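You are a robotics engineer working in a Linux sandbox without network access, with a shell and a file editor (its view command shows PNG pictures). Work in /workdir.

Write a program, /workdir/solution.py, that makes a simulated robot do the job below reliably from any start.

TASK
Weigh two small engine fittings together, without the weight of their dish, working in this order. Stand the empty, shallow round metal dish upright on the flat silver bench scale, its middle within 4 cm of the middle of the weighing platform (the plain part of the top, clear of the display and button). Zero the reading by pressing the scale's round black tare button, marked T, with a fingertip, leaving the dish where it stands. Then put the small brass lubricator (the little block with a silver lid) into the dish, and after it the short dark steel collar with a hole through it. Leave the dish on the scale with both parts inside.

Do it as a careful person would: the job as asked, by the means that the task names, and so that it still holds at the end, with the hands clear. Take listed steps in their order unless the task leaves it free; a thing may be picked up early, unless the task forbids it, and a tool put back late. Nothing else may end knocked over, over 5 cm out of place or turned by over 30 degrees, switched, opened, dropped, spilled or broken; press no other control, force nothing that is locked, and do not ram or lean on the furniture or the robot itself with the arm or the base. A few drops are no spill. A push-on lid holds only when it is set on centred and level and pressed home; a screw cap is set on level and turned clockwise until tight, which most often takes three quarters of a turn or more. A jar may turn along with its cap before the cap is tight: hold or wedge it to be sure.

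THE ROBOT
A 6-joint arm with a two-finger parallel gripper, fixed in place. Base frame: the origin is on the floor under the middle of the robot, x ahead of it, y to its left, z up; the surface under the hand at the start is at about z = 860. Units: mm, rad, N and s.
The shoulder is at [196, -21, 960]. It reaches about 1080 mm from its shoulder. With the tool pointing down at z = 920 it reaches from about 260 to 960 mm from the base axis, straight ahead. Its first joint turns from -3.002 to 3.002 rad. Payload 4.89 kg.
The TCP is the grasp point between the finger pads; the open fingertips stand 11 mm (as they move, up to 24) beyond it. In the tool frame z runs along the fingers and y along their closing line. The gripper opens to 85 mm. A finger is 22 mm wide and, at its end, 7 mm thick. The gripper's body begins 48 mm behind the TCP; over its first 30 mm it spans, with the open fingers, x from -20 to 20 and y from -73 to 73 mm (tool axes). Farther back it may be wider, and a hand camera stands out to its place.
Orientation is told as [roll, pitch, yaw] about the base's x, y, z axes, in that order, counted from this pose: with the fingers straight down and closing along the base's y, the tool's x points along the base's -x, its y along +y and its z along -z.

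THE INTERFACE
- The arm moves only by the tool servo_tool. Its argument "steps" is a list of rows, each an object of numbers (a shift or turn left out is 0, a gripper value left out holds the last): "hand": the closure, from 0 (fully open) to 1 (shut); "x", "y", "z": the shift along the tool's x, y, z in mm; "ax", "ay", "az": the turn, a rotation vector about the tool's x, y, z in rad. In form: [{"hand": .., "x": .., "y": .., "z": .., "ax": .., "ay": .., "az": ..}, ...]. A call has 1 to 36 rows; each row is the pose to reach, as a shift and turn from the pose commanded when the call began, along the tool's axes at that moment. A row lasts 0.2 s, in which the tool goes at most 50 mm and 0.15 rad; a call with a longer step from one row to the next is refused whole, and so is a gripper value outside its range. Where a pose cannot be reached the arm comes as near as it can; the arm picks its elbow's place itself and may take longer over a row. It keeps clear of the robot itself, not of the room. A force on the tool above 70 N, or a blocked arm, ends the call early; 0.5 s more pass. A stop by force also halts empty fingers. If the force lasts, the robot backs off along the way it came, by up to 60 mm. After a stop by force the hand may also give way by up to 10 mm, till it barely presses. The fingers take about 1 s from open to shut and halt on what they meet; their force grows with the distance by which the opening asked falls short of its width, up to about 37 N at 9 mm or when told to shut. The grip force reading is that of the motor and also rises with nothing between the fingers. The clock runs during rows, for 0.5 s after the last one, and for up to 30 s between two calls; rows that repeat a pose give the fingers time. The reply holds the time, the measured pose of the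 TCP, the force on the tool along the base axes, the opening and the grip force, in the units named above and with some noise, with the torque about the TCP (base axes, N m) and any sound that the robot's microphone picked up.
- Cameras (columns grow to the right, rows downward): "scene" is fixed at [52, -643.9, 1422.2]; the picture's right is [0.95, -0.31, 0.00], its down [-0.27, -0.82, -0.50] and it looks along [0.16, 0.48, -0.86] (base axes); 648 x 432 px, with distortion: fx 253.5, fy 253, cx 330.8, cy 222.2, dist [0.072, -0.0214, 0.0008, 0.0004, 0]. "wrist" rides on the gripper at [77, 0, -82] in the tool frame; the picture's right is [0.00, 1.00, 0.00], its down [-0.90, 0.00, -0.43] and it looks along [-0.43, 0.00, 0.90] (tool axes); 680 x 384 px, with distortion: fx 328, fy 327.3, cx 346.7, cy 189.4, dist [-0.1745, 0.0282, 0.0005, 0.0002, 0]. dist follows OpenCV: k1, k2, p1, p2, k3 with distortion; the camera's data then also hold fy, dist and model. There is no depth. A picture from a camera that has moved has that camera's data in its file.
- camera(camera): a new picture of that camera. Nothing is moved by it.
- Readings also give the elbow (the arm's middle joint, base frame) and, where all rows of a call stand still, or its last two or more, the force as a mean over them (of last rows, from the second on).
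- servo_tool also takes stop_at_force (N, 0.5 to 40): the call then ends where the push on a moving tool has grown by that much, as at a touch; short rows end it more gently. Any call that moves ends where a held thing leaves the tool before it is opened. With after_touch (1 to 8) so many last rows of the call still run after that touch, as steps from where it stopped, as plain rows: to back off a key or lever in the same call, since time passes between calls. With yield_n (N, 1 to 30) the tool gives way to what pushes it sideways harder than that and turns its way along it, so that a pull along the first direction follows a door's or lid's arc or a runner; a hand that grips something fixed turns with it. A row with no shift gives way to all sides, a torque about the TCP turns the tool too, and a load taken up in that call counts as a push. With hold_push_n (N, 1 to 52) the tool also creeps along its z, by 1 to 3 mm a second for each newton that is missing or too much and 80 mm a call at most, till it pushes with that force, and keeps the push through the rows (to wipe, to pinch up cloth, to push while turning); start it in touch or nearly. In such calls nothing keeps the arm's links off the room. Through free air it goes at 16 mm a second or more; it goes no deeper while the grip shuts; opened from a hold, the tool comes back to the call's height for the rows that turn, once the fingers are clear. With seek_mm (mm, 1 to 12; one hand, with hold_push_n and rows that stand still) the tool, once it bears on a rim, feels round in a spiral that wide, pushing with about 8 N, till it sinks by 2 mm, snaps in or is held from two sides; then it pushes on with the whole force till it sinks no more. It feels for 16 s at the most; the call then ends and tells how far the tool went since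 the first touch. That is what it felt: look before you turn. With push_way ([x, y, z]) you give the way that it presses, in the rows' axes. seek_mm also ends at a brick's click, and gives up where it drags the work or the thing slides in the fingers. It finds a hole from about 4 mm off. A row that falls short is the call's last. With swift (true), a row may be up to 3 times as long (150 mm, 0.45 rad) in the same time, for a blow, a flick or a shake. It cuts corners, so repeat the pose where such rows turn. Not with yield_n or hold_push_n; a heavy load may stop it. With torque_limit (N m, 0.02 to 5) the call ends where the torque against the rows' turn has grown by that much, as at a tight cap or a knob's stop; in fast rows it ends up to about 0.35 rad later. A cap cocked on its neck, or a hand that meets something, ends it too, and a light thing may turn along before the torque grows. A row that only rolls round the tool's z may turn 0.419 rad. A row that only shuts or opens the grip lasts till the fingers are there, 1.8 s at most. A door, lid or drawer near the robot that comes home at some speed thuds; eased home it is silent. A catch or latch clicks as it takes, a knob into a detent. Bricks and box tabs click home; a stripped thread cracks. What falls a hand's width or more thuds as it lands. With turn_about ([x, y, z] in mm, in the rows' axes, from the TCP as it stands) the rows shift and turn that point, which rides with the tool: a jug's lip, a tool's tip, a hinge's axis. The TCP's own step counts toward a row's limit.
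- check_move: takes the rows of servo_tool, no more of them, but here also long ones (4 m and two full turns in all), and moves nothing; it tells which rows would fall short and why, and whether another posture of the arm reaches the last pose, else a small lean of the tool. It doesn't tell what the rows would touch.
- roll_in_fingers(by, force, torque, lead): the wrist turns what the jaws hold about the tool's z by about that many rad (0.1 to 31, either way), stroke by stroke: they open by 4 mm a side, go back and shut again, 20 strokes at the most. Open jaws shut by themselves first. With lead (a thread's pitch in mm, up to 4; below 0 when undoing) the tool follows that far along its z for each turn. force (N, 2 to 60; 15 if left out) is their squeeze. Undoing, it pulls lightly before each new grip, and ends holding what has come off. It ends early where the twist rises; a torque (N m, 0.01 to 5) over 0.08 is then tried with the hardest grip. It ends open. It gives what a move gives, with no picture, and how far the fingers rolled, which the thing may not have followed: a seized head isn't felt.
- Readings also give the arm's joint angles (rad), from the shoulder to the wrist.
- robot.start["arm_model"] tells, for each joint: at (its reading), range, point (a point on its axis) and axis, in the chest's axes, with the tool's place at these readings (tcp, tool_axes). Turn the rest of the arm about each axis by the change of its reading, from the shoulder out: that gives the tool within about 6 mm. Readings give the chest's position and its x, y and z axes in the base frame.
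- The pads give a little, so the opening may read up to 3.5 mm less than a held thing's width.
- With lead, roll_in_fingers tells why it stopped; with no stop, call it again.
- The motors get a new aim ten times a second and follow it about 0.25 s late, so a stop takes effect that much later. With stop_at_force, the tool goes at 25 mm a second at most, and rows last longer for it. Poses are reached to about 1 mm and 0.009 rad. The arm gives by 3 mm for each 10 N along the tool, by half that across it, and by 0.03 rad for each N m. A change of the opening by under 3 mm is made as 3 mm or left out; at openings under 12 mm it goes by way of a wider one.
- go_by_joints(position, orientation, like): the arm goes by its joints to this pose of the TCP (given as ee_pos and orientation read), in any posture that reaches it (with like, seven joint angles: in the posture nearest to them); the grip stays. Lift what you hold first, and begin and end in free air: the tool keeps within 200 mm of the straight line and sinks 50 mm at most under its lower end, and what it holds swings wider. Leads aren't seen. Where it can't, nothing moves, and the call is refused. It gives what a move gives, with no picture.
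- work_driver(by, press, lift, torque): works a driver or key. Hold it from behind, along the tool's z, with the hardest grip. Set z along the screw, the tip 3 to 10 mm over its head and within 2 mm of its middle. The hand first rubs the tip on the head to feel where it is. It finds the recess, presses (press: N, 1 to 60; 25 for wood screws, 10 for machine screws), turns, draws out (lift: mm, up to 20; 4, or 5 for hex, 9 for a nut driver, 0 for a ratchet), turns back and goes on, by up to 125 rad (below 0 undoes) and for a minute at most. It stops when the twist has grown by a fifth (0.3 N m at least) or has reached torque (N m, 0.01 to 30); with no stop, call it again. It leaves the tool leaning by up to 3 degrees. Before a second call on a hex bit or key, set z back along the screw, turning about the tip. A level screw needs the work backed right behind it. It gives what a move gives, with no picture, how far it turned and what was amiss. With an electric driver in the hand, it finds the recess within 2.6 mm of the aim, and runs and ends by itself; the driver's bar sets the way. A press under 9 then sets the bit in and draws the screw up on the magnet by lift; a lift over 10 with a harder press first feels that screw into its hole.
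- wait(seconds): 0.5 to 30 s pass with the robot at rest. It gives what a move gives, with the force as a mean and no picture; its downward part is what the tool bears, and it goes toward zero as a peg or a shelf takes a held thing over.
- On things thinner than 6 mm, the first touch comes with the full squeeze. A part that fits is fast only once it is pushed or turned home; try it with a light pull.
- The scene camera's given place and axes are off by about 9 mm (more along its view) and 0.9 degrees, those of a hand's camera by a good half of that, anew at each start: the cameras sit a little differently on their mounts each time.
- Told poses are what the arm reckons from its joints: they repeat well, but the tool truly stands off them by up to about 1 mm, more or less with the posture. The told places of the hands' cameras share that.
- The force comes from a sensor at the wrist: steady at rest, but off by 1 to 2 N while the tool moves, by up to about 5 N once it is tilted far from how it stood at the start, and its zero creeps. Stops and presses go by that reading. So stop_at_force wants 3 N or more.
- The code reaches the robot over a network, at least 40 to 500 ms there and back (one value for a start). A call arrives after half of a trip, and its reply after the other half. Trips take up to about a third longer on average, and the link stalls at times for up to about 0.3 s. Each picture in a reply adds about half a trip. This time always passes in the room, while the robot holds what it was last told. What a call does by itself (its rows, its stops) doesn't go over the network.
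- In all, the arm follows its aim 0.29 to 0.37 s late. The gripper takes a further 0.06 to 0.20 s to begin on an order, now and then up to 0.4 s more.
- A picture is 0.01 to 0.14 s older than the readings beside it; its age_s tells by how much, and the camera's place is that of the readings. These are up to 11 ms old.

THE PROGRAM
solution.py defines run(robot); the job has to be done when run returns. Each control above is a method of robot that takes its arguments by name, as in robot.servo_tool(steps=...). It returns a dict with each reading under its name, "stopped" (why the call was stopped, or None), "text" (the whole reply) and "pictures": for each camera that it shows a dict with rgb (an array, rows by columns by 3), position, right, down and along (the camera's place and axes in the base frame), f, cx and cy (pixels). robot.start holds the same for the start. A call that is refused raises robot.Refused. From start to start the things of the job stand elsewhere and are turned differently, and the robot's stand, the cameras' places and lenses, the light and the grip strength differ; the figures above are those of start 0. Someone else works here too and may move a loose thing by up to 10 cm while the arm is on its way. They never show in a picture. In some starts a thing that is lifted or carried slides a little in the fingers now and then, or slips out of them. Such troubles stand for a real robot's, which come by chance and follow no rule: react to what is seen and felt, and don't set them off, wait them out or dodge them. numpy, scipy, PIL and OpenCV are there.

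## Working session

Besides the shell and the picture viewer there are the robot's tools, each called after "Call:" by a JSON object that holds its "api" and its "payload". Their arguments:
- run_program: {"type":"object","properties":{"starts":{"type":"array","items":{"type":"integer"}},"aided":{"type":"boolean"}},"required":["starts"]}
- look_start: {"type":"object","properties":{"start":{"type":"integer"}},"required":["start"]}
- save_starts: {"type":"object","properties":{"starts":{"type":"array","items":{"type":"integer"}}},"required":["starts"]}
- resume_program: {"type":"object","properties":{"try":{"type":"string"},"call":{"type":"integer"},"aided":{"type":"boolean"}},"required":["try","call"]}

Start 0 reads:
time_s: 0.0
ee_pos: [124.8, -457.3, 1194.8]
orientation: [0.0, 0.0, 0.0]
contact_force: [0.0, 0.0, 0.0]
moment: [0.0, 0.0, 0.0]
grip_width: 85.2
grip_force: 0.1
joint angles: [-1.724, -0.108, 0.0, 1.541, 1.431, 1.571, -1.724]
elbow: [74.4, 43.8, 1381.9]
chest position: [-0.1, -0.1, 960.2]
chest axes: [[1.0, 0.0, 0.0], [0.0, 1.0, 0.0], [0.0, 0.0, 1.0]]
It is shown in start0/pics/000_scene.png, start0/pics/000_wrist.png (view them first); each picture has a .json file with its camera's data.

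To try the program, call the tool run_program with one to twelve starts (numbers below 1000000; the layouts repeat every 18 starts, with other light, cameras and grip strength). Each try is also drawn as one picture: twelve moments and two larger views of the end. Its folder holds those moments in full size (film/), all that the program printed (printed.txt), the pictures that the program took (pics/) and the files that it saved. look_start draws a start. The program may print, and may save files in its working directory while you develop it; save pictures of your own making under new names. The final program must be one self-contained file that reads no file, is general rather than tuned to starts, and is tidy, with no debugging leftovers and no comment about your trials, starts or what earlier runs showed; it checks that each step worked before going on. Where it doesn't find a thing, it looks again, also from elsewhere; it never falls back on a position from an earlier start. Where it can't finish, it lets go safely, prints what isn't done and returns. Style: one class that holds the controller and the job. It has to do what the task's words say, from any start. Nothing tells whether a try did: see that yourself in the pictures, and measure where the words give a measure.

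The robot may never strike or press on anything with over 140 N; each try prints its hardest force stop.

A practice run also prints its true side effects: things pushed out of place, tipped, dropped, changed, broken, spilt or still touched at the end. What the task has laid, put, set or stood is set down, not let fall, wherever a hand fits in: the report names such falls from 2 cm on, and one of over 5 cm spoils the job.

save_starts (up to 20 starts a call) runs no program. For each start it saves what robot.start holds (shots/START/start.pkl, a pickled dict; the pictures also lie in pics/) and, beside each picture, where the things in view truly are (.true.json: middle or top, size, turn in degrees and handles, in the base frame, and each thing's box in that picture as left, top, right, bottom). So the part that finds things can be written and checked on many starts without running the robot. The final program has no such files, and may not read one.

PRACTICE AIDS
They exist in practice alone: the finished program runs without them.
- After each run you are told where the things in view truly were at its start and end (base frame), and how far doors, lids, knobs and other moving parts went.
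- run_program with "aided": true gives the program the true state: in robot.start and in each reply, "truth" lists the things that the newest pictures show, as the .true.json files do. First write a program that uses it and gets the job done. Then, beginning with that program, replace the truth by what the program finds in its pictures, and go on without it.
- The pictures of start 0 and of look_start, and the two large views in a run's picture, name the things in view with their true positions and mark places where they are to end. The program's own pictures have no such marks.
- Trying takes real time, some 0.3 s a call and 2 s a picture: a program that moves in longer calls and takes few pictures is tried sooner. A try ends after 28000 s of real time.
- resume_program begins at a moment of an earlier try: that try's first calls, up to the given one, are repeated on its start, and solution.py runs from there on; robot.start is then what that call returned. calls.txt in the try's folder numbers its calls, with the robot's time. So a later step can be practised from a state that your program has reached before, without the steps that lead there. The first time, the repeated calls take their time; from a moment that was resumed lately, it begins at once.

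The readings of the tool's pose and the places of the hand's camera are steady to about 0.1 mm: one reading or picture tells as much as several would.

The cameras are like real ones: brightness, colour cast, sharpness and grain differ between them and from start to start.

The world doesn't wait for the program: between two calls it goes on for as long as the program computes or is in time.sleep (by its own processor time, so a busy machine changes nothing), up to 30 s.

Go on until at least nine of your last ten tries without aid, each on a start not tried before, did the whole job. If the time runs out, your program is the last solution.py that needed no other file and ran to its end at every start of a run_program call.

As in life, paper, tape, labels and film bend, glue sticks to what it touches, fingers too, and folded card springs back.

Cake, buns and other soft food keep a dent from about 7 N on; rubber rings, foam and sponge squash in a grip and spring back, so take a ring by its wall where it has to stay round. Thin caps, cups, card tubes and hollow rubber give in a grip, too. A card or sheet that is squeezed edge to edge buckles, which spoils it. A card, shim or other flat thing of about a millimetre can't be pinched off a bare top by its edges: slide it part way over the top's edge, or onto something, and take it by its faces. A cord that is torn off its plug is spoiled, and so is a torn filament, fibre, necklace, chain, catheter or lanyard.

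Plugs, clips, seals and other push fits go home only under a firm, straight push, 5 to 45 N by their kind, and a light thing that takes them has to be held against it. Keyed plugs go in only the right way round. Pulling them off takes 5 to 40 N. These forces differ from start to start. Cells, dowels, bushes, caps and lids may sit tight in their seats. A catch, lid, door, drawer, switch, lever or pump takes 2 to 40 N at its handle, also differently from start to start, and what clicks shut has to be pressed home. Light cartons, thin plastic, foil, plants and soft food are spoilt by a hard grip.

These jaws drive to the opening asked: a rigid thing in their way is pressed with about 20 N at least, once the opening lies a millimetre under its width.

```bash
cd /workdir; ls -laR . | head -50; cat start0/pics/*.json
```

```text
.:
total 16
drwxr-xr-x  4 agent agent 4096 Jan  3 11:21 .
drwxr-xr-x 22 root  root  4096 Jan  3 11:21 ..
drwxr-xr-x  2 agent agent 4096 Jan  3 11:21 pics
drwxr-xr-x  3 agent agent 4096 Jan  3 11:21 start0

./pics:
total 8
drwxr-xr-x 2 agent agent 4096 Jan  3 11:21 .
drwxr-xr-x 4 agent agent 4096 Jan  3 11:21 ..

./start0:
total 12
drwxr-xr-x 3 agent agent 4096 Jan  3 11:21 .
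drwxr-xr-x 4 agent agent 4096 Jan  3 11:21 ..
drwxr-xr-x 2 agent agent 4096 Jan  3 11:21 pics

./start0/pics:
total 756
drwxr-xr-x 2 agent agent   4096 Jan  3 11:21 .
drwxr-xr-x 3 agent agent   4096 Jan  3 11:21 ..
-rw-r--r-- 1 agent agent    272 Jan  1  1970 000_scene.json
-rw-r--r-- 1 agent agent 372629 Jan  1  1970 000_scene.png
-rw-r--r-- 1 agent agent    270 Jan  1  1970 000_wrist.json
-rw-r--r-- 1 agent agent 381412 Jan  1  1970 000_wrist.png
{"position": [52.0, -643.9, 1422.2], "right": [0.9506, -0.3105, 0.0], "down": [-0.2683, -0.8213, -0.5035], "along": [0.1563, 0.4786, -0.864], "f": 253.5, "cx": 330.8, "cy": 222.2, "fy": 253.0, "dist": [0.072, -0.0214, 0.0008, 0.0004, 0], "model": "radial", "age_s": 0.034}{"position": [48.5, -458.7, 1275.5], "right": [-0.0001, 1.0, -0.0006], "down": [0.903, 0.0003, 0.4295], "along": [0.4295, -0.0005, -0.903], "f": 328.0, "cx": 346.7, "cy": 189.4, "fy": 327.3, "dist": [-0.1745, 0.0282, 0.0005, 0.0002, 0], "model": "radial", "age_s": 0.05}
```

View /workdir/start0/pics/000_scene.png

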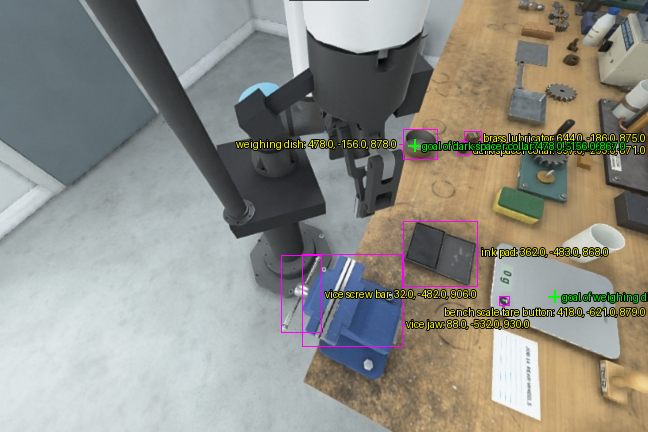

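View /workdir/start0/pics/000_wrist.png

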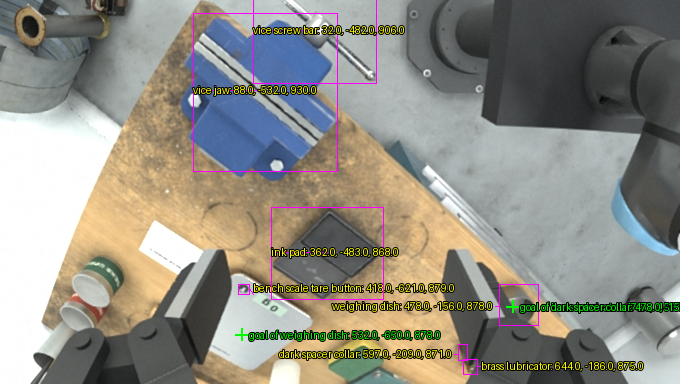

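Call:
{"api": "save_starts", "payload": {"starts": [0,1,2,3,4,5,6,7,8,9,10,11,12,13,14,15,16,17]}}

```text
shots/0: start.pkl, pics/000_scene.true.json, pics/000_wrist.true.json
shots/1: start.pkl, pics/000_scene.true.json, pics/000_wrist.true.json
shots/2: start.pkl, pics/000_scene.true.json, pics/000_wrist.true.json
shots/3: start.pkl, pics/000_scene.true.json, pics/000_wrist.true.json
shots/4: start.pkl, pics/000_scene.true.json, pics/000_wrist.true.json
shots/5: start.pkl, pics/000_scene.true.json, pics/000_wrist.true.json
shots/6: start.pkl, pics/000_scene.true.json, pics/000_wrist.true.json
shots/7: start.pkl, pics/000_scene.true.json, pics/000_wrist.true.json
shots/8: start.pkl, pics/000_scene.true.json, pics/000_wrist.true.json
shots/9: start.pkl, pics/000_scene.true.json, pics/000_wrist.true.json
shots/10: start.pkl, pics/000_scene.true.json, pics/000_wrist.true.json
shots/11: start.pkl, pics/000_scene.true.json, pics/000_wrist.true.json
shots/12: start.pkl, pics/000_scene.true.json, pics/000_wrist.true.json
shots/13: start.pkl, pics/000_scene.true.json, pics/000_wrist.true.json
shots/14: start.pkl, pics/000_scene.true.json, pics/000_wrist.true.json
shots/15: start.pkl, pics/000_scene.true.json, pics/000_wrist.true.json
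shots/16: start.pkl, pics/000_scene.true.json, pics/000_wrist.true.json
shots/17: start.pkl, pics/000_scene.true.json, pics/000_wrist.true.json
```

Call:
{"api": "look_start", "payload": {"start": 1}}

```text
time_s: 0.0
ee_pos: [318.8, -461.4, 1175.4]
orientation: [0.0, 0.0, 0.0]
contact_force: [0.0, 0.0, 0.0]
moment: [0.0, 0.0, 0.0]
grip_width: 85.2
grip_force: 0.0
joint angles: [-1.316, 0.051, 0.0, 1.436, 1.485, 1.571, -1.316]
elbow: [72.0, -19.0, 1383.9]
chest position: [0.1, 0.0, 959.9]
chest axes: [[1.0, 0.0, 0.0], [0.0, 1.0, 0.0], [0.0, 0.0, 1.0]]
pictures: runs/002_start1/pics/000_scene.png, runs/002_start1/pics/000_wrist.png
```

```bash
cd /workdir; cat shots/0/pics/000_scene.true.json; echo; cat shots/0/pics/000_wrist.true.json; echo; ls shots/0/pics; python3 -c "
import pickle
d=pickle.load(open('shots/0/start.pkl','rb'))
for k,v in d.items():
    if k=='pictures':
        for c,p in v.items(): print(c,{a:(b.shape if a=='rgb' else b) for a,b in p.items()})
    else: print(k,v)
"; nproc; free -g; python3 -V; pip list 2>/dev/null
```

```text
{"time_s": 0.0, "things": [{"name": "weighing dish", "centre": [478.0, -156.0, 878.0], "size": [90.0, 88.0, 35.0], "yaw": 22.0, "tilt": 0, "foot_top_z": [860.0, 895.0], "box": [403, 129, 437, 159]}, {"name": "bench scale pan", "top": [532.0, -650.0, 878.0], "size": [146.0, 140.0], "yaw": -132.0}, {"name": "bench scale tare button", "centre": [418.0, -621.0, 879.0], "handles": [[418.0, -621.0, 881.0]], "moves": "slides", "axis": [0.0, 0.0, -1.0], "now": -0.0, "shut_open": [0.0, 2.0], "box": [499, 296, 509, 305]}, {"name": "brass lubricator", "centre": [644.0, -186.0, 875.0], "size": [24.0, 38.0, 30.0], "yaw": -105.0, "tilt": 0, "foot_top_z": [860.0, 890.0], "box": [464, 131, 481, 144]}, {"name": "dark spacer collar", "centre":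 [597.0, -209.0, 871.0], "size": [28.0, 28.0, 23.0], "yaw": -31.0, "tilt": 0, "foot_top_z": [860.0, 883.0], "box": [457, 141, 470, 154]}, {"name": "vice jaw", "centre": [88.0, -532.0, 930.0], "moves": "slides", "axis": [-0.74, 0.67, 0.0], "now": 0.0, "shut_open": [0.0, 80.0], "box": [302, 254, 402, 346]}, {"name": "vice screw bar", "centre": [32.0, -482.0, 906.0], "handles": [[31.0, -481.0, 906.0]], "moves": "turns", "axis": [-0.74, 0.67, 0.0], "pivot": [44.0, -493.0, 906.0], "now": 0.0, "shut_open": [0.0, 200.0], "box": [281, 255, 321, 332]}, {"name": "ink pad", "centre": [362.0, -483.0, 868.0], "size": [110.0, 144.0, 16.0], "yaw": -132.0, "tilt": 0, "foot_top_z": [860.0, 876.0], "box": [403, 221, 477, 286]}]}
{"time_s": 0.0, "things": [{"name": "weighing dish", "centre": [478.0, -156.0, 878.0], "size": [90.0, 88.0, 35.0], "yaw": 22.0, "tilt": 0, "foot_top_z": [860.0, 895.0], "box": [499, 284, 538, 325]}, {"name": "bench scale pan", "top": [532.0, -650.0, 878.0], "size": [146.0, 140.0], "yaw": -132.0}, {"name": "bench scale tare button", "centre": [418.0, -621.0, 879.0], "handles": [[418.0, -621.0, 881.0]], "moves": "slides", "axis": [0.0, 0.0, -1.0], "now": -0.0, "shut_open": [0.0, 2.0], "box": [238, 284, 249, 294]}, {"name": "brass lubricator", "centre": [644.0, -186.0, 875.0], "size": [24.0, 38.0, 30.0], "yaw": -105.0, "tilt": 0, "foot_top_z": [860.0, 890.0], "box": [463, 359, 477, 374]}, {"name": "dark spacer collar", "centre": [597.0, -209.0, 871.0], "size": [28.0, 28.0, 23.0], "yaw": -31.0, "tilt": 0, "foot_top_z": [860.0, 883.0], "box": [458, 344, 467, 360]}, {"name": "vice jaw", "centre": [88.0, -532.0, 930.0], "moves": "slides", "axis": [-0.74, 0.67, 0.0], "now": 0.0, "shut_open": [0.0, 80.0], "box": [193, 13, 337, 171]}, {"name": "vice screw bar", "centre": [32.0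, -482.0, 906.0], "handles": [[31.0, -481.0, 906.0]], "moves": "turns", "axis": [-0.74, 0.67, 0.0], "pivot": [44.0, -493.0, 906.0], "now": 0.0, "shut_open": [0.0, 200.0], "box": [253, -26, 376, 83]}, {"name": "ink pad", "centre": [362.0, -483.0, 868.0], "size": [110.0, 144.0, 16.0], "yaw": -132.0, "tilt": 0, "foot_top_z": [860.0, 876.0], "box": [271, 207, 383, 299]}]}
000_scene.json
000_scene.png
000_scene.true.json
000_wrist.json
000_wrist.png
000_wrist.true.json
stopped None
text time_s: 0.0
ee_pos: [124.8, -457.3, 1194.8]
orientation: [0.0, 0.0, 0.0]
contact_force: [0.0, 0.0, 0.0]
moment: [0.0, 0.0, 0.0]
grip_width: 85.2
grip_force: 0.1
joint angles: [-1.724, -0.108, 0.0, 1.541, 1.431, 1.571, -1.724]
elbow: [74.4, 43.8, 1381.9]
chest position: [-0.1, -0.1, 960.2]
chest axes: [[1.0, 0.0, 0.0], [0.0, 1.0, 0.0], [0.0, 0.0, 1.0]]
time_s 0.0
ee_pos [124.8, -457.3, 1194.8]
orientation [0.0, 0.0, 0.0]
contact_force [0.0, 0.0, 0.0]
moment [0.0, 0.0, 0.0]
grip_width 85.2
grip_force 0.1
joint angles [-1.724, -0.108, 0.0, 1.541, 1.431, 1.571, -1.724]
elbow [74.4, 43.8, 1381.9]
chest position [-0.1, -0.1, 960.2]
chest axes [[1.0, 0.0, 0.0], [0.0, 1.0, 0.0], [0.0, 0.0, 1.0]]
scene {'position': array([  52. , -643.9, 1422.2]), 'right': array([ 0.9506, -0.3105,  0.    ]), 'down': array([-0.2683, -0.8213, -0.5035]), 'along': array([ 0.1563,  0.4786, -0.864 ]), 'f': 253.5, 'cx': 330.8, 'cy': 222.2, 'fy': 253.0, 'dist': array([ 0.072 , -0.0214,  0.0008,  0.0004,  0.    ]), 'model': 'radial', 'age_s': 0.034, 'rgb': (432, 648, 3)}
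wrist {'position': array([  48.5, -458.7, 1275.5]), 'right': array([-1.e-04,  1.e+00, -6.e-04]), 'down': array([9.030e-01, 3.000e-04, 4.295e-01]), 'along': array([ 4.295e-01, -5.000e-04, -9.030e-01]), 'f': 328.0, 'cx': 346.7, 'cy': 189.4, 'fy': 327.3, 'dist': array([-0.1745,  0.0282,  0.0005,  0.0002,  0.    ]), 'model': 'radial', 'age_s': 0.05, 'rgb': (384, 680, 3)}
arm_model {'at': [-1.72404, -0.10856, 0.0, 1.54043, 1.43187, 1.57132, -1.72473], 'range': [[-2.96706, 2.96706], [-1.65806, 1.95477], [0.0, 0.0], [0.03491, 2.86234], [-1.15192, 4.76475], [-2.96706, 2.96706], [-3.05433, 3.05433]], 'point': [[60.0, 0.0, 0.0], [196.4, -21.1, 0.0], [196.4, -21.1, 0.0], [74.0, 44.5, 422.5], [14.7, -339.2, 476.8], [140.2, -358.6, 476.8], [124.9, -457.4, 376.9]], 'axis': [[0.0, 0.0, 1.0], [0.9883, -0.1527, 0.0], [0.0, 0.0, 0.0], [0.9883, -0.1527, 0.0], [-0.9883, 0.1527, 0.0], [0.1527, 0.9883, -0.0001], [-0.0006, -0.0001, -1.0]], 'slides': [False, False, False, False, False, False, False], 'tcp': [124.8, -457.4, 234.8], 'tool_axes': [[-1.0, -0.0007, 0.0006], [-0.0007, 1.0, -0.0001], [-0.0006, -0.0001, -1.0]]}
2
               total        used        free      shared  buff/cache   available
Mem:               3           0           3           0           0           3
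Swap:              0           0           0
Python 3.13.15
```

View /workdir/runs/002_start1/pics/000_scene.png

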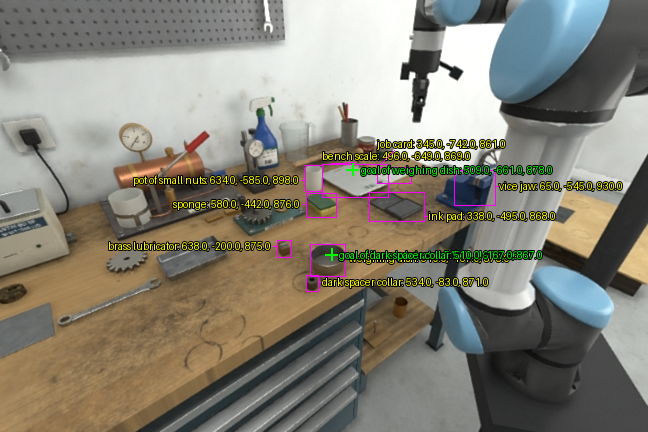

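```bash
cd /workdir; mkdir -p dev; cat > dev/mont.py <<'E'
import cv2,sys,numpy as np
def mont(files,out,cols=3,scale=1.0,labels=None):
    ims=[]
    for i,f in enumerate(files):
        im=cv2.imread(f) if isinstance(f,str) else f.copy()
        if scale!=1: im=cv2.resize(im,None,fx=scale,fy=scale,interpolation=cv2.INTER_CUBIC if scale>1 else cv2.INTER_AREA)
        cv2.putText(im,str(labels[i] if labels else i),(4,16),0,0.55,(0,0,255),2)
        ims.append(im)
    h=max(i.shape[0] for i in ims);w=max(i.shape[1] for i in ims)
    rows=(len(ims)+cols-1)//cols
    M=np.zeros((rows*h,cols*w,3),np.uint8)
    for i,im in enumerate(ims):
        M[i//cols*h:i//cols*h+im.shape[0],i%cols*w:i%cols*w+im.shape[1]]=im
    cv2.imwrite(out,M)
E
cd dev; python3 -c "
from mont import *
for k in range(2):
  r=list(range(9*k,9*k+9))
  mont([f'../shots/{i}/pics/000_scene.png' for i in r],f'sc{k}.png',labels=r)
  mont([f'../shots/{i}/pics/000_wrist.png' for i in r],f'wr{k}.png',labels=r)
"
cd ..; python3 -c "
import json,pickle,numpy as np
for i in range(18):
    d=pickle.load(open(f'shots/{i}/start.pkl','rb'))
    T={}
    for c in ('scene','wrist'):
        for t in json.load(open(f'shots/{i}/pics/000_{c}.true.json'))['things']: T[t['name']]=t
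    print(i,d['ee_pos'],d['orientation'],'chest',d['chest position'],'cam',d['pictures']['scene']['position'],d['pictures']['scene']['f'],d['pictures']['scene']['rgb'].shape,d['pictures']['wrist']['f'],d['pictures']['wrist']['rgb'].shape)
    for n,t in T.items():
        if 'vice' in n: continue
        print('    ',n,t.get('centre',t.get('top')),t.get('size'),t.get('yaw'),t.get('tilt'))
"
```

```text
0 [124.8, -457.3, 1194.8] [0.0, 0.0, 0.0] chest [-0.1, -0.1, 960.2] cam [  52.  -643.9 1422.2] 253.5 (432, 648, 3) 328.0 (384, 680, 3)
     weighing dish [478.0, -156.0, 878.0] [90.0, 88.0, 35.0] 22.0 0
     bench scale pan [532.0, -650.0, 878.0] [146.0, 140.0] -132.0 None
     bench scale tare button [418.0, -621.0, 879.0] None None None
     brass lubricator [644.0, -186.0, 875.0] [24.0, 38.0, 30.0] -105.0 0
     dark spacer collar [597.0, -209.0, 871.0] [28.0, 28.0, 23.0] -31.0 0
     ink pad [362.0, -483.0, 868.0] [110.0, 144.0, 16.0] -132.0 0
1 [318.8, -461.4, 1175.4] [0.0, 0.0, 0.0] chest [0.1, 0.0, 959.9] cam [ 401.7  489.6 1426.1] 331.6 (432, 648, 3) 328.0 (384, 680, 3)
     weighing dish [510.0, -167.0, 878.0] [90.0, 88.0, 35.0] 52.0 0
     bench scale pan [509.0, -661.0, 878.0] [146.0, 140.0] -132.0 None
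     bench scale tare button [395.0, -633.0, 879.0] None None None
     brass lubricator [638.0, -200.0, 875.0] [24.0, 38.0, 30.0] -142.0 0
     dark spacer collar [534.0, -83.0, 871.0] [28.0, 28.0, 23.0] -123.0 0
     ink pad [338.0, -495.0, 868.0] [110.0, 144.0, 16.0] -132.0 0
     sponge [580.0, -442.0, 876.0] None None None
     bench scale [496.0, -649.0, 869.0] [170.0, 220.0, 18.0] -132.0 0
     job card [345.0, -742.0, 861.0] [127.0, 76.0, 2.0] -129.0 0
     pot of small nuts [634.0, -585.0, 898.0] [60.0, 58.0, 75.0] -132.0 0
2 [135.9, -544.0, 1134.6] [-0.002, 0.0, 0.0] chest [0.1, 0.0, 960.1] cam [ 397.1 -646.4 1581.3] 288.2 (432, 648, 3) 328.0 (384, 680, 3)
     weighing dish [568.0, -159.0, 878.0] [90.0, 88.0, 35.0] -177.0 0
     bench scale pan [481.0, -683.0, 878.0] [146.0, 140.0] -134.0 None
     bench scale tare button [368.0, -650.0, 879.0] None None None
     brass lubricator [395.0, -348.0, 875.0] [24.0, 38.0, 30.0] -22.0 0
     dark spacer collar [482.0, -421.0, 871.0] [28.0, 28.0, 23.0] -63.0 0
     ink pad [316.0, -510.0, 868.0] [110.0, 144.0, 16.0] -134.0 0
     job card [314.0, -758.0, 861.0] [127.0, 76.0, 2.0] -131.0 0
     bench scale [468.0, -670.0, 869.0] [170.0, 220.0, 18.0] -134.0 0
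3 [498.8, -257.0, 1170.7] [-0.002, -0.002, 0.0] chest [-0.1, -0.1, 960.1] cam [ 406.4  639.7 1429.2] 266.6 (432, 648, 3) 328.0 (384, 680, 3)
     weighing dish [380.0, -303.0, 878.0] [90.0, 88.0, 35.0] 42.0 0
     bench scale pan [450.0, -699.0, 878.0] [146.0, 140.0] -138.0 None
     bench scale tare button [340.0, -658.0, 879.0] None None None
     brass lubricator [538.0, -250.0, 875.0] [24.0, 38.0, 30.0] 169.0 0
     dark spacer collar [496.0, -212.0, 871.0] [28.0, 28.0, 23.0] -7.0 0
     sponge [544.0, -489.0, 876.0] None None None
     mesh rig crank [736.0, -389.0, 900.0] None None None
     ink pad [298.0, -515.0, 868.0] [110.0, 144.0, 16.0] -138.0 0
4 [533.1, -164.0, 1148.4] [0.0, 0.0, 0.0] chest [-0.1, -0.2, 960.3] cam [  59.2 -498.7 1424.4] 334.0 (432, 648, 3) 328.0 (384, 680, 3)
     weighing dish [484.0, -252.0, 878.0] [90.0, 88.0, 35.0] -87.0 0
     bench scale pan [368.0, -760.0, 878.0] [146.0, 140.0] -141.0 None
     bench scale tare button [259.0, -714.0, 879.0] None None None
     brass lubricator [288.0, -480.0, 875.0] [24.0, 38.0, 30.0] -34.0 0
     dark spacer collar [505.0, -426.0, 871.0] [28.0, 28.0, 23.0] 154.0 0
     steel parts tray [794.0, -286.0, 871.0] [150.0, 100.0, 22.0] -141.0 0
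     mesh rig crank [668.0, -466.0, 900.0] None None None
5 [118.4, -547.9, 1151.7] [-0.002, 0.0, 0.0] chest [0.0, -0.1, 960.1] cam [ 226.7 -649.7 1582.3] 221.9 (432, 648, 3) 328.0 (384, 680, 3)
     weighing dish [472.0, -319.0, 878.0] [90.0, 88.0, 35.0] -158.0 0
     bench scale pan [443.0, -749.0, 878.0] [146.0, 140.0] -138.0 None
     bench scale tare button [333.0, -708.0, 879.0] None None None
     brass lubricator [466.0, -472.0, 875.0] [24.0, 38.0, 30.0] 120.0 0
     dark spacer collar [639.0, -267.0, 871.0] [28.0, 28.0, 23.0] -65.0 0
     ink pad [293.0, -564.0, 868.0] [110.0, 144.0, 16.0] -138.0 0
     job card [271.0, -811.0, 861.0] [127.0, 76.0, 2.0] -135.0 0
6 [313.0, -329.5, 1113.7] [-0.002, 0.002, 0.004] chest [-0.0, -0.1, 960.0] cam [ 224.4  640.  1426.6] 328.9 (432, 648, 3) 328.0 (384, 680, 3)
     weighing dish [568.0, -209.0, 878.0] [90.0, 88.0, 35.0] -71.0 0
     bench scale pan [533.0, -716.0, 878.0] [146.0, 140.0] -135.0 None
     bench scale tare button [421.0, -680.0, 879.0] None None None
     brass lubricator [325.0, -391.0, 875.0] [24.0, 38.0, 30.0] 101.0 0
     dark spacer collar [714.0, -108.0, 871.0] [28.0, 28.0, 23.0] 20.0 0
     ink pad [373.0, -539.0, 868.0] [110.0, 144.0, 16.0] -135.0 0
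     sponge [618.0, -502.0, 876.0] None None None
7 [341.5, -311.6, 1152.7] [0.0, 0.0, 0.0] chest [0.1, -0.0, 959.9] cam [ 404.6  638.4 1430.2] 323.5 (432, 648, 3) 328.0 (384, 680, 3)
     weighing dish [412.0, -259.0, 878.0] [90.0, 88.0, 35.0] 153.0 0
     bench scale pan [421.0, -719.0, 878.0] [146.0, 140.0] -141.0 None
     bench scale tare button [313.0, -673.0, 879.0] None None None
     brass lubricator [579.0, -377.0, 875.0] [24.0, 38.0, 30.0] -86.0 0
     dark spacer collar [740.0, -295.0, 871.0] [28.0, 28.0, 23.0] 138.0 0
     ink pad [279.0, -528.0, 868.0] [110.0, 144.0, 16.0] -141.0 0
     sponge [526.0, -514.0, 876.0] None None None
8 [355.7, -277.4, 1148.7] [0.0, 0.0, -0.001] chest [-0.1, 0.1, 960.0] cam [ 218.7  638.1 1428.6] 273.4 (432, 648, 3) 328.0 (384, 680, 3)
     weighing dish [511.0, -338.0, 878.0] [90.0, 88.0, 35.0] -83.0 0
     bench scale pan [471.0, -747.0, 878.0] [146.0, 140.0] -138.0 None
     bench scale tare button [360.0, -708.0, 879.0] None None None
     brass lubricator [406.0, -374.0, 875.0] [24.0, 38.0, 30.0] -49.0 0
     dark spacer collar [387.0, -458.0, 871.0] [28.0, 28.0, 23.0] -78.0 0
     ink pad [317.0, -565.0, 868.0] [110.0, 144.0, 16.0] -138.0 0
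     sponge [563.0, -537.0, 876.0] None None None
9 [440.6, -352.2, 1111.4] [0.002, 0.0, 0.0] chest [0.1, -0.0, 959.8] cam [  58.  -500.5 1423.3] 327.1 (432, 648, 3) 328.0 (384, 680, 3)
     weighing dish [537.0, -213.0, 878.0] [90.0, 88.0, 35.0] 4.0 0
     bench scale pan [435.0, -757.0, 878.0] [146.0, 140.0] -140.0 None
     bench scale tare button [326.0, -713.0, 879.0] None None None
     brass lubricator [389.0, -381.0, 875.0] [24.0, 38.0, 30.0] -8.0 0
     dark spacer collar [602.0, -326.0, 871.0] [28.0, 28.0, 23.0] 178.0 0
     sponge [536.0, -551.0, 876.0] None None None
     ink pad [289.0, -568.0, 868.0] [110.0, 144.0, 16.0] -140.0 0
     mesh rig crank [731.0, -458.0, 900.0] None None None
     pot of small nuts [569.0, -699.0, 898.0] [60.0, 58.0, 75.0] -140.0 0
10 [83.3, -527.4, 1127.8] [-0.002, 0.0, 0.0] chest [0.1, 0.1, 960.1] cam [ 397.  -646.8 1580.3] 298.9 (432, 648, 3) 328.0 (384, 680, 3)
     weighing dish [353.0, -309.0, 878.0] [90.0, 88.0, 35.0] 123.0 0
     bench scale pan [487.0, -664.0, 878.0] [146.0, 140.0] -131.0 None
     bench scale tare button [372.0, -638.0, 879.0] None None None
     brass lubricator [522.0, -338.0, 875.0] [24.0, 38.0, 30.0] 28.0 0
     dark spacer collar [590.0, -302.0, 871.0] [28.0, 28.0, 23.0] -129.0 0
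     ink pad [313.0, -502.0, 868.0] [110.0, 144.0, 16.0] -131.0 0
     job card [324.0, -749.0, 861.0] [127.0, 76.0, 2.0] -128.0 0
11 [379.0, -265.3, 1142.4] [-0.002, 0.0, 0.002] chest [0.1, 0.1, 960.1] cam [ 224.8 -496.7 1581.9] 313.8 (432, 648, 3) 328.0 (384, 680, 3)
     weighing dish [417.0, -246.0, 878.0] [90.0, 88.0, 35.0] -92.0 0
     bench scale pan [442.0, -716.0, 878.0] [146.0, 140.0] -136.0 None
     bench scale tare button [330.0, -679.0, 879.0] None None None
     brass lubricator [585.0, -366.0, 875.0] [24.0, 38.0, 30.0] 80.0 0
     dark spacer collar [479.0, -408.0, 871.0] [28.0, 28.0, 23.0] -112.0 0
     sponge [530.0, -504.0, 876.0] None None None
     ink pad [285.0, -537.0, 868.0] [110.0, 144.0, 16.0] -136.0 0
     mesh rig crank [719.0, -399.0, 900.0] None None None
12 [560.3, -20.5, 1163.3] [0.002, 0.0, 0.0] chest [0.1, -0.1, 960.0] cam [  53.5 -643.8 1582.7] 255.4 (432, 648, 3) 328.0 (384, 680, 3)
     weighing dish [674.0, -288.0, 878.0] [90.0, 88.0, 35.0] -44.0 0
     bench scale pan [478.0, -749.0, 878.0] [146.0, 140.0] -140.0 None
     bench scale tare button [369.0, -705.0, 879.0] None None None
     brass lubricator [397.0, -410.0, 875.0] [24.0, 38.0, 30.0] 152.0 0
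     dark spacer collar [421.0, -492.0, 871.0] [28.0, 28.0, 23.0] 129.0 0
13 [231.0, -413.1, 1190.4] [-0.002, 0.002, 0.0] chest [0.0, 0.1, 959.9] cam [ 398.8 -646.9 1580.9] 310.9 (432, 648, 3) 328.0 (384, 680, 3)
     weighing dish [314.0, -342.0, 878.0] [90.0, 88.0, 35.0] -103.0 0
     bench scale pan [420.0, -715.0, 878.0] [146.0, 140.0] -139.0 None
     bench scale tare button [311.0, -672.0, 879.0] None None None
     brass lubricator [352.0, -439.0, 875.0] [24.0, 38.0, 30.0] 74.0 0
     dark spacer collar [484.0, -229.0, 871.0] [28.0, 28.0, 23.0] -21.0 0
     ink pad [273.0, -528.0, 868.0] [110.0, 144.0, 16.0] -139.0 0
     sponge [519.0, -508.0, 876.0] None None None
14 [476.5, -22.2, 1213.6] [-0.002, 0.0, 0.002] chest [0.0, -0.1, 960.0] cam [ 225.9 -496.2 1582.6] 310.5 (432, 648, 3) 328.0 (384, 680, 3)
     weighing dish [551.0, -172.0, 878.0] [90.0, 88.0, 35.0] 45.0 0
     bench scale pan [478.0, -696.0, 878.0] [146.0, 140.0] -137.0 None
     bench scale tare button [367.0, -658.0, 879.0] None None None
     brass lubricator [430.0, -347.0, 875.0] [24.0, 38.0, 30.0] 68.0 0
     dark spacer collar [688.0, -219.0, 871.0] [28.0, 28.0, 23.0] -31.0 0
15 [105.4, -462.6, 1202.5] [-0.002, -0.002, 0.002] chest [0.2, -0.0, 960.0] cam [ 401.5 -497.  1580.9] 241.7 (432, 648, 3) 328.0 (384, 680, 3)
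     weighing dish [387.0, -321.0, 878.0] [90.0, 88.0, 35.0] -112.0 0
     bench scale pan [499.0, -732.0, 878.0] [146.0, 140.0] -133.0 None
     bench scale tare button [386.0, -700.0, 879.0] None None None
     brass lubricator [484.0, -544.0, 875.0] [24.0, 38.0, 30.0] 8.0 0
     dark spacer collar [587.0, -302.0, 871.0] [28.0, 28.0, 23.0] 6.0 0
     ink pad [333.0, -561.0, 868.0] [110.0, 144.0, 16.0] -133.0 0
16 [51.1, -454.6, 1197.1] [0.0, 0.0, 0.0] chest [0.0, -0.1, 960.1] cam [ 221.  -644.8 1581.7] 279.1 (432, 648, 3) 328.0 (384, 680, 3)
     weighing dish [638.0, -301.0, 878.0] [90.0, 88.0, 35.0] 91.0 0
     bench scale pan [472.0, -763.0, 878.0] [146.0, 140.0] -140.0 None
     bench scale tare button [363.0, -719.0, 879.0] None None None
     brass lubricator [344.0, -429.0, 875.0] [24.0, 38.0, 30.0] 178.0 0
     dark spacer collar [464.0, -312.0, 871.0] [28.0, 28.0, 23.0] -2.0 0
     ink pad [327.0, -574.0, 868.0] [110.0, 144.0, 16.0] -140.0 0
17 [120.1, -547.5, 1173.0] [0.0, 0.0, 0.0] chest [-0.0, -0.1, 959.9] cam [ 401.  -502.2 1580.7] 298.5 (432, 648, 3) 328.0 (384, 680, 3)
     weighing dish [488.0, -399.0, 878.0] [90.0, 88.0, 35.0] -157.0 0
     bench scale pan [504.0, -710.0, 878.0] [146.0, 140.0] -137.0 None
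     bench scale tare button [393.0, -672.0, 879.0] None None None
     brass lubricator [272.0, -410.0, 875.0] [24.0, 38.0, 30.0] 68.0 0
     dark spacer collar [715.0, -301.0, 871.0] [28.0, 28.0, 23.0] 51.0 0
     ink pad [348.0, -530.0, 868.0] [110.0, 144.0, 16.0] -137.0 0
     job card [334.0, -777.0, 861.0] [127.0, 76.0, 2.0] -134.0 0
```

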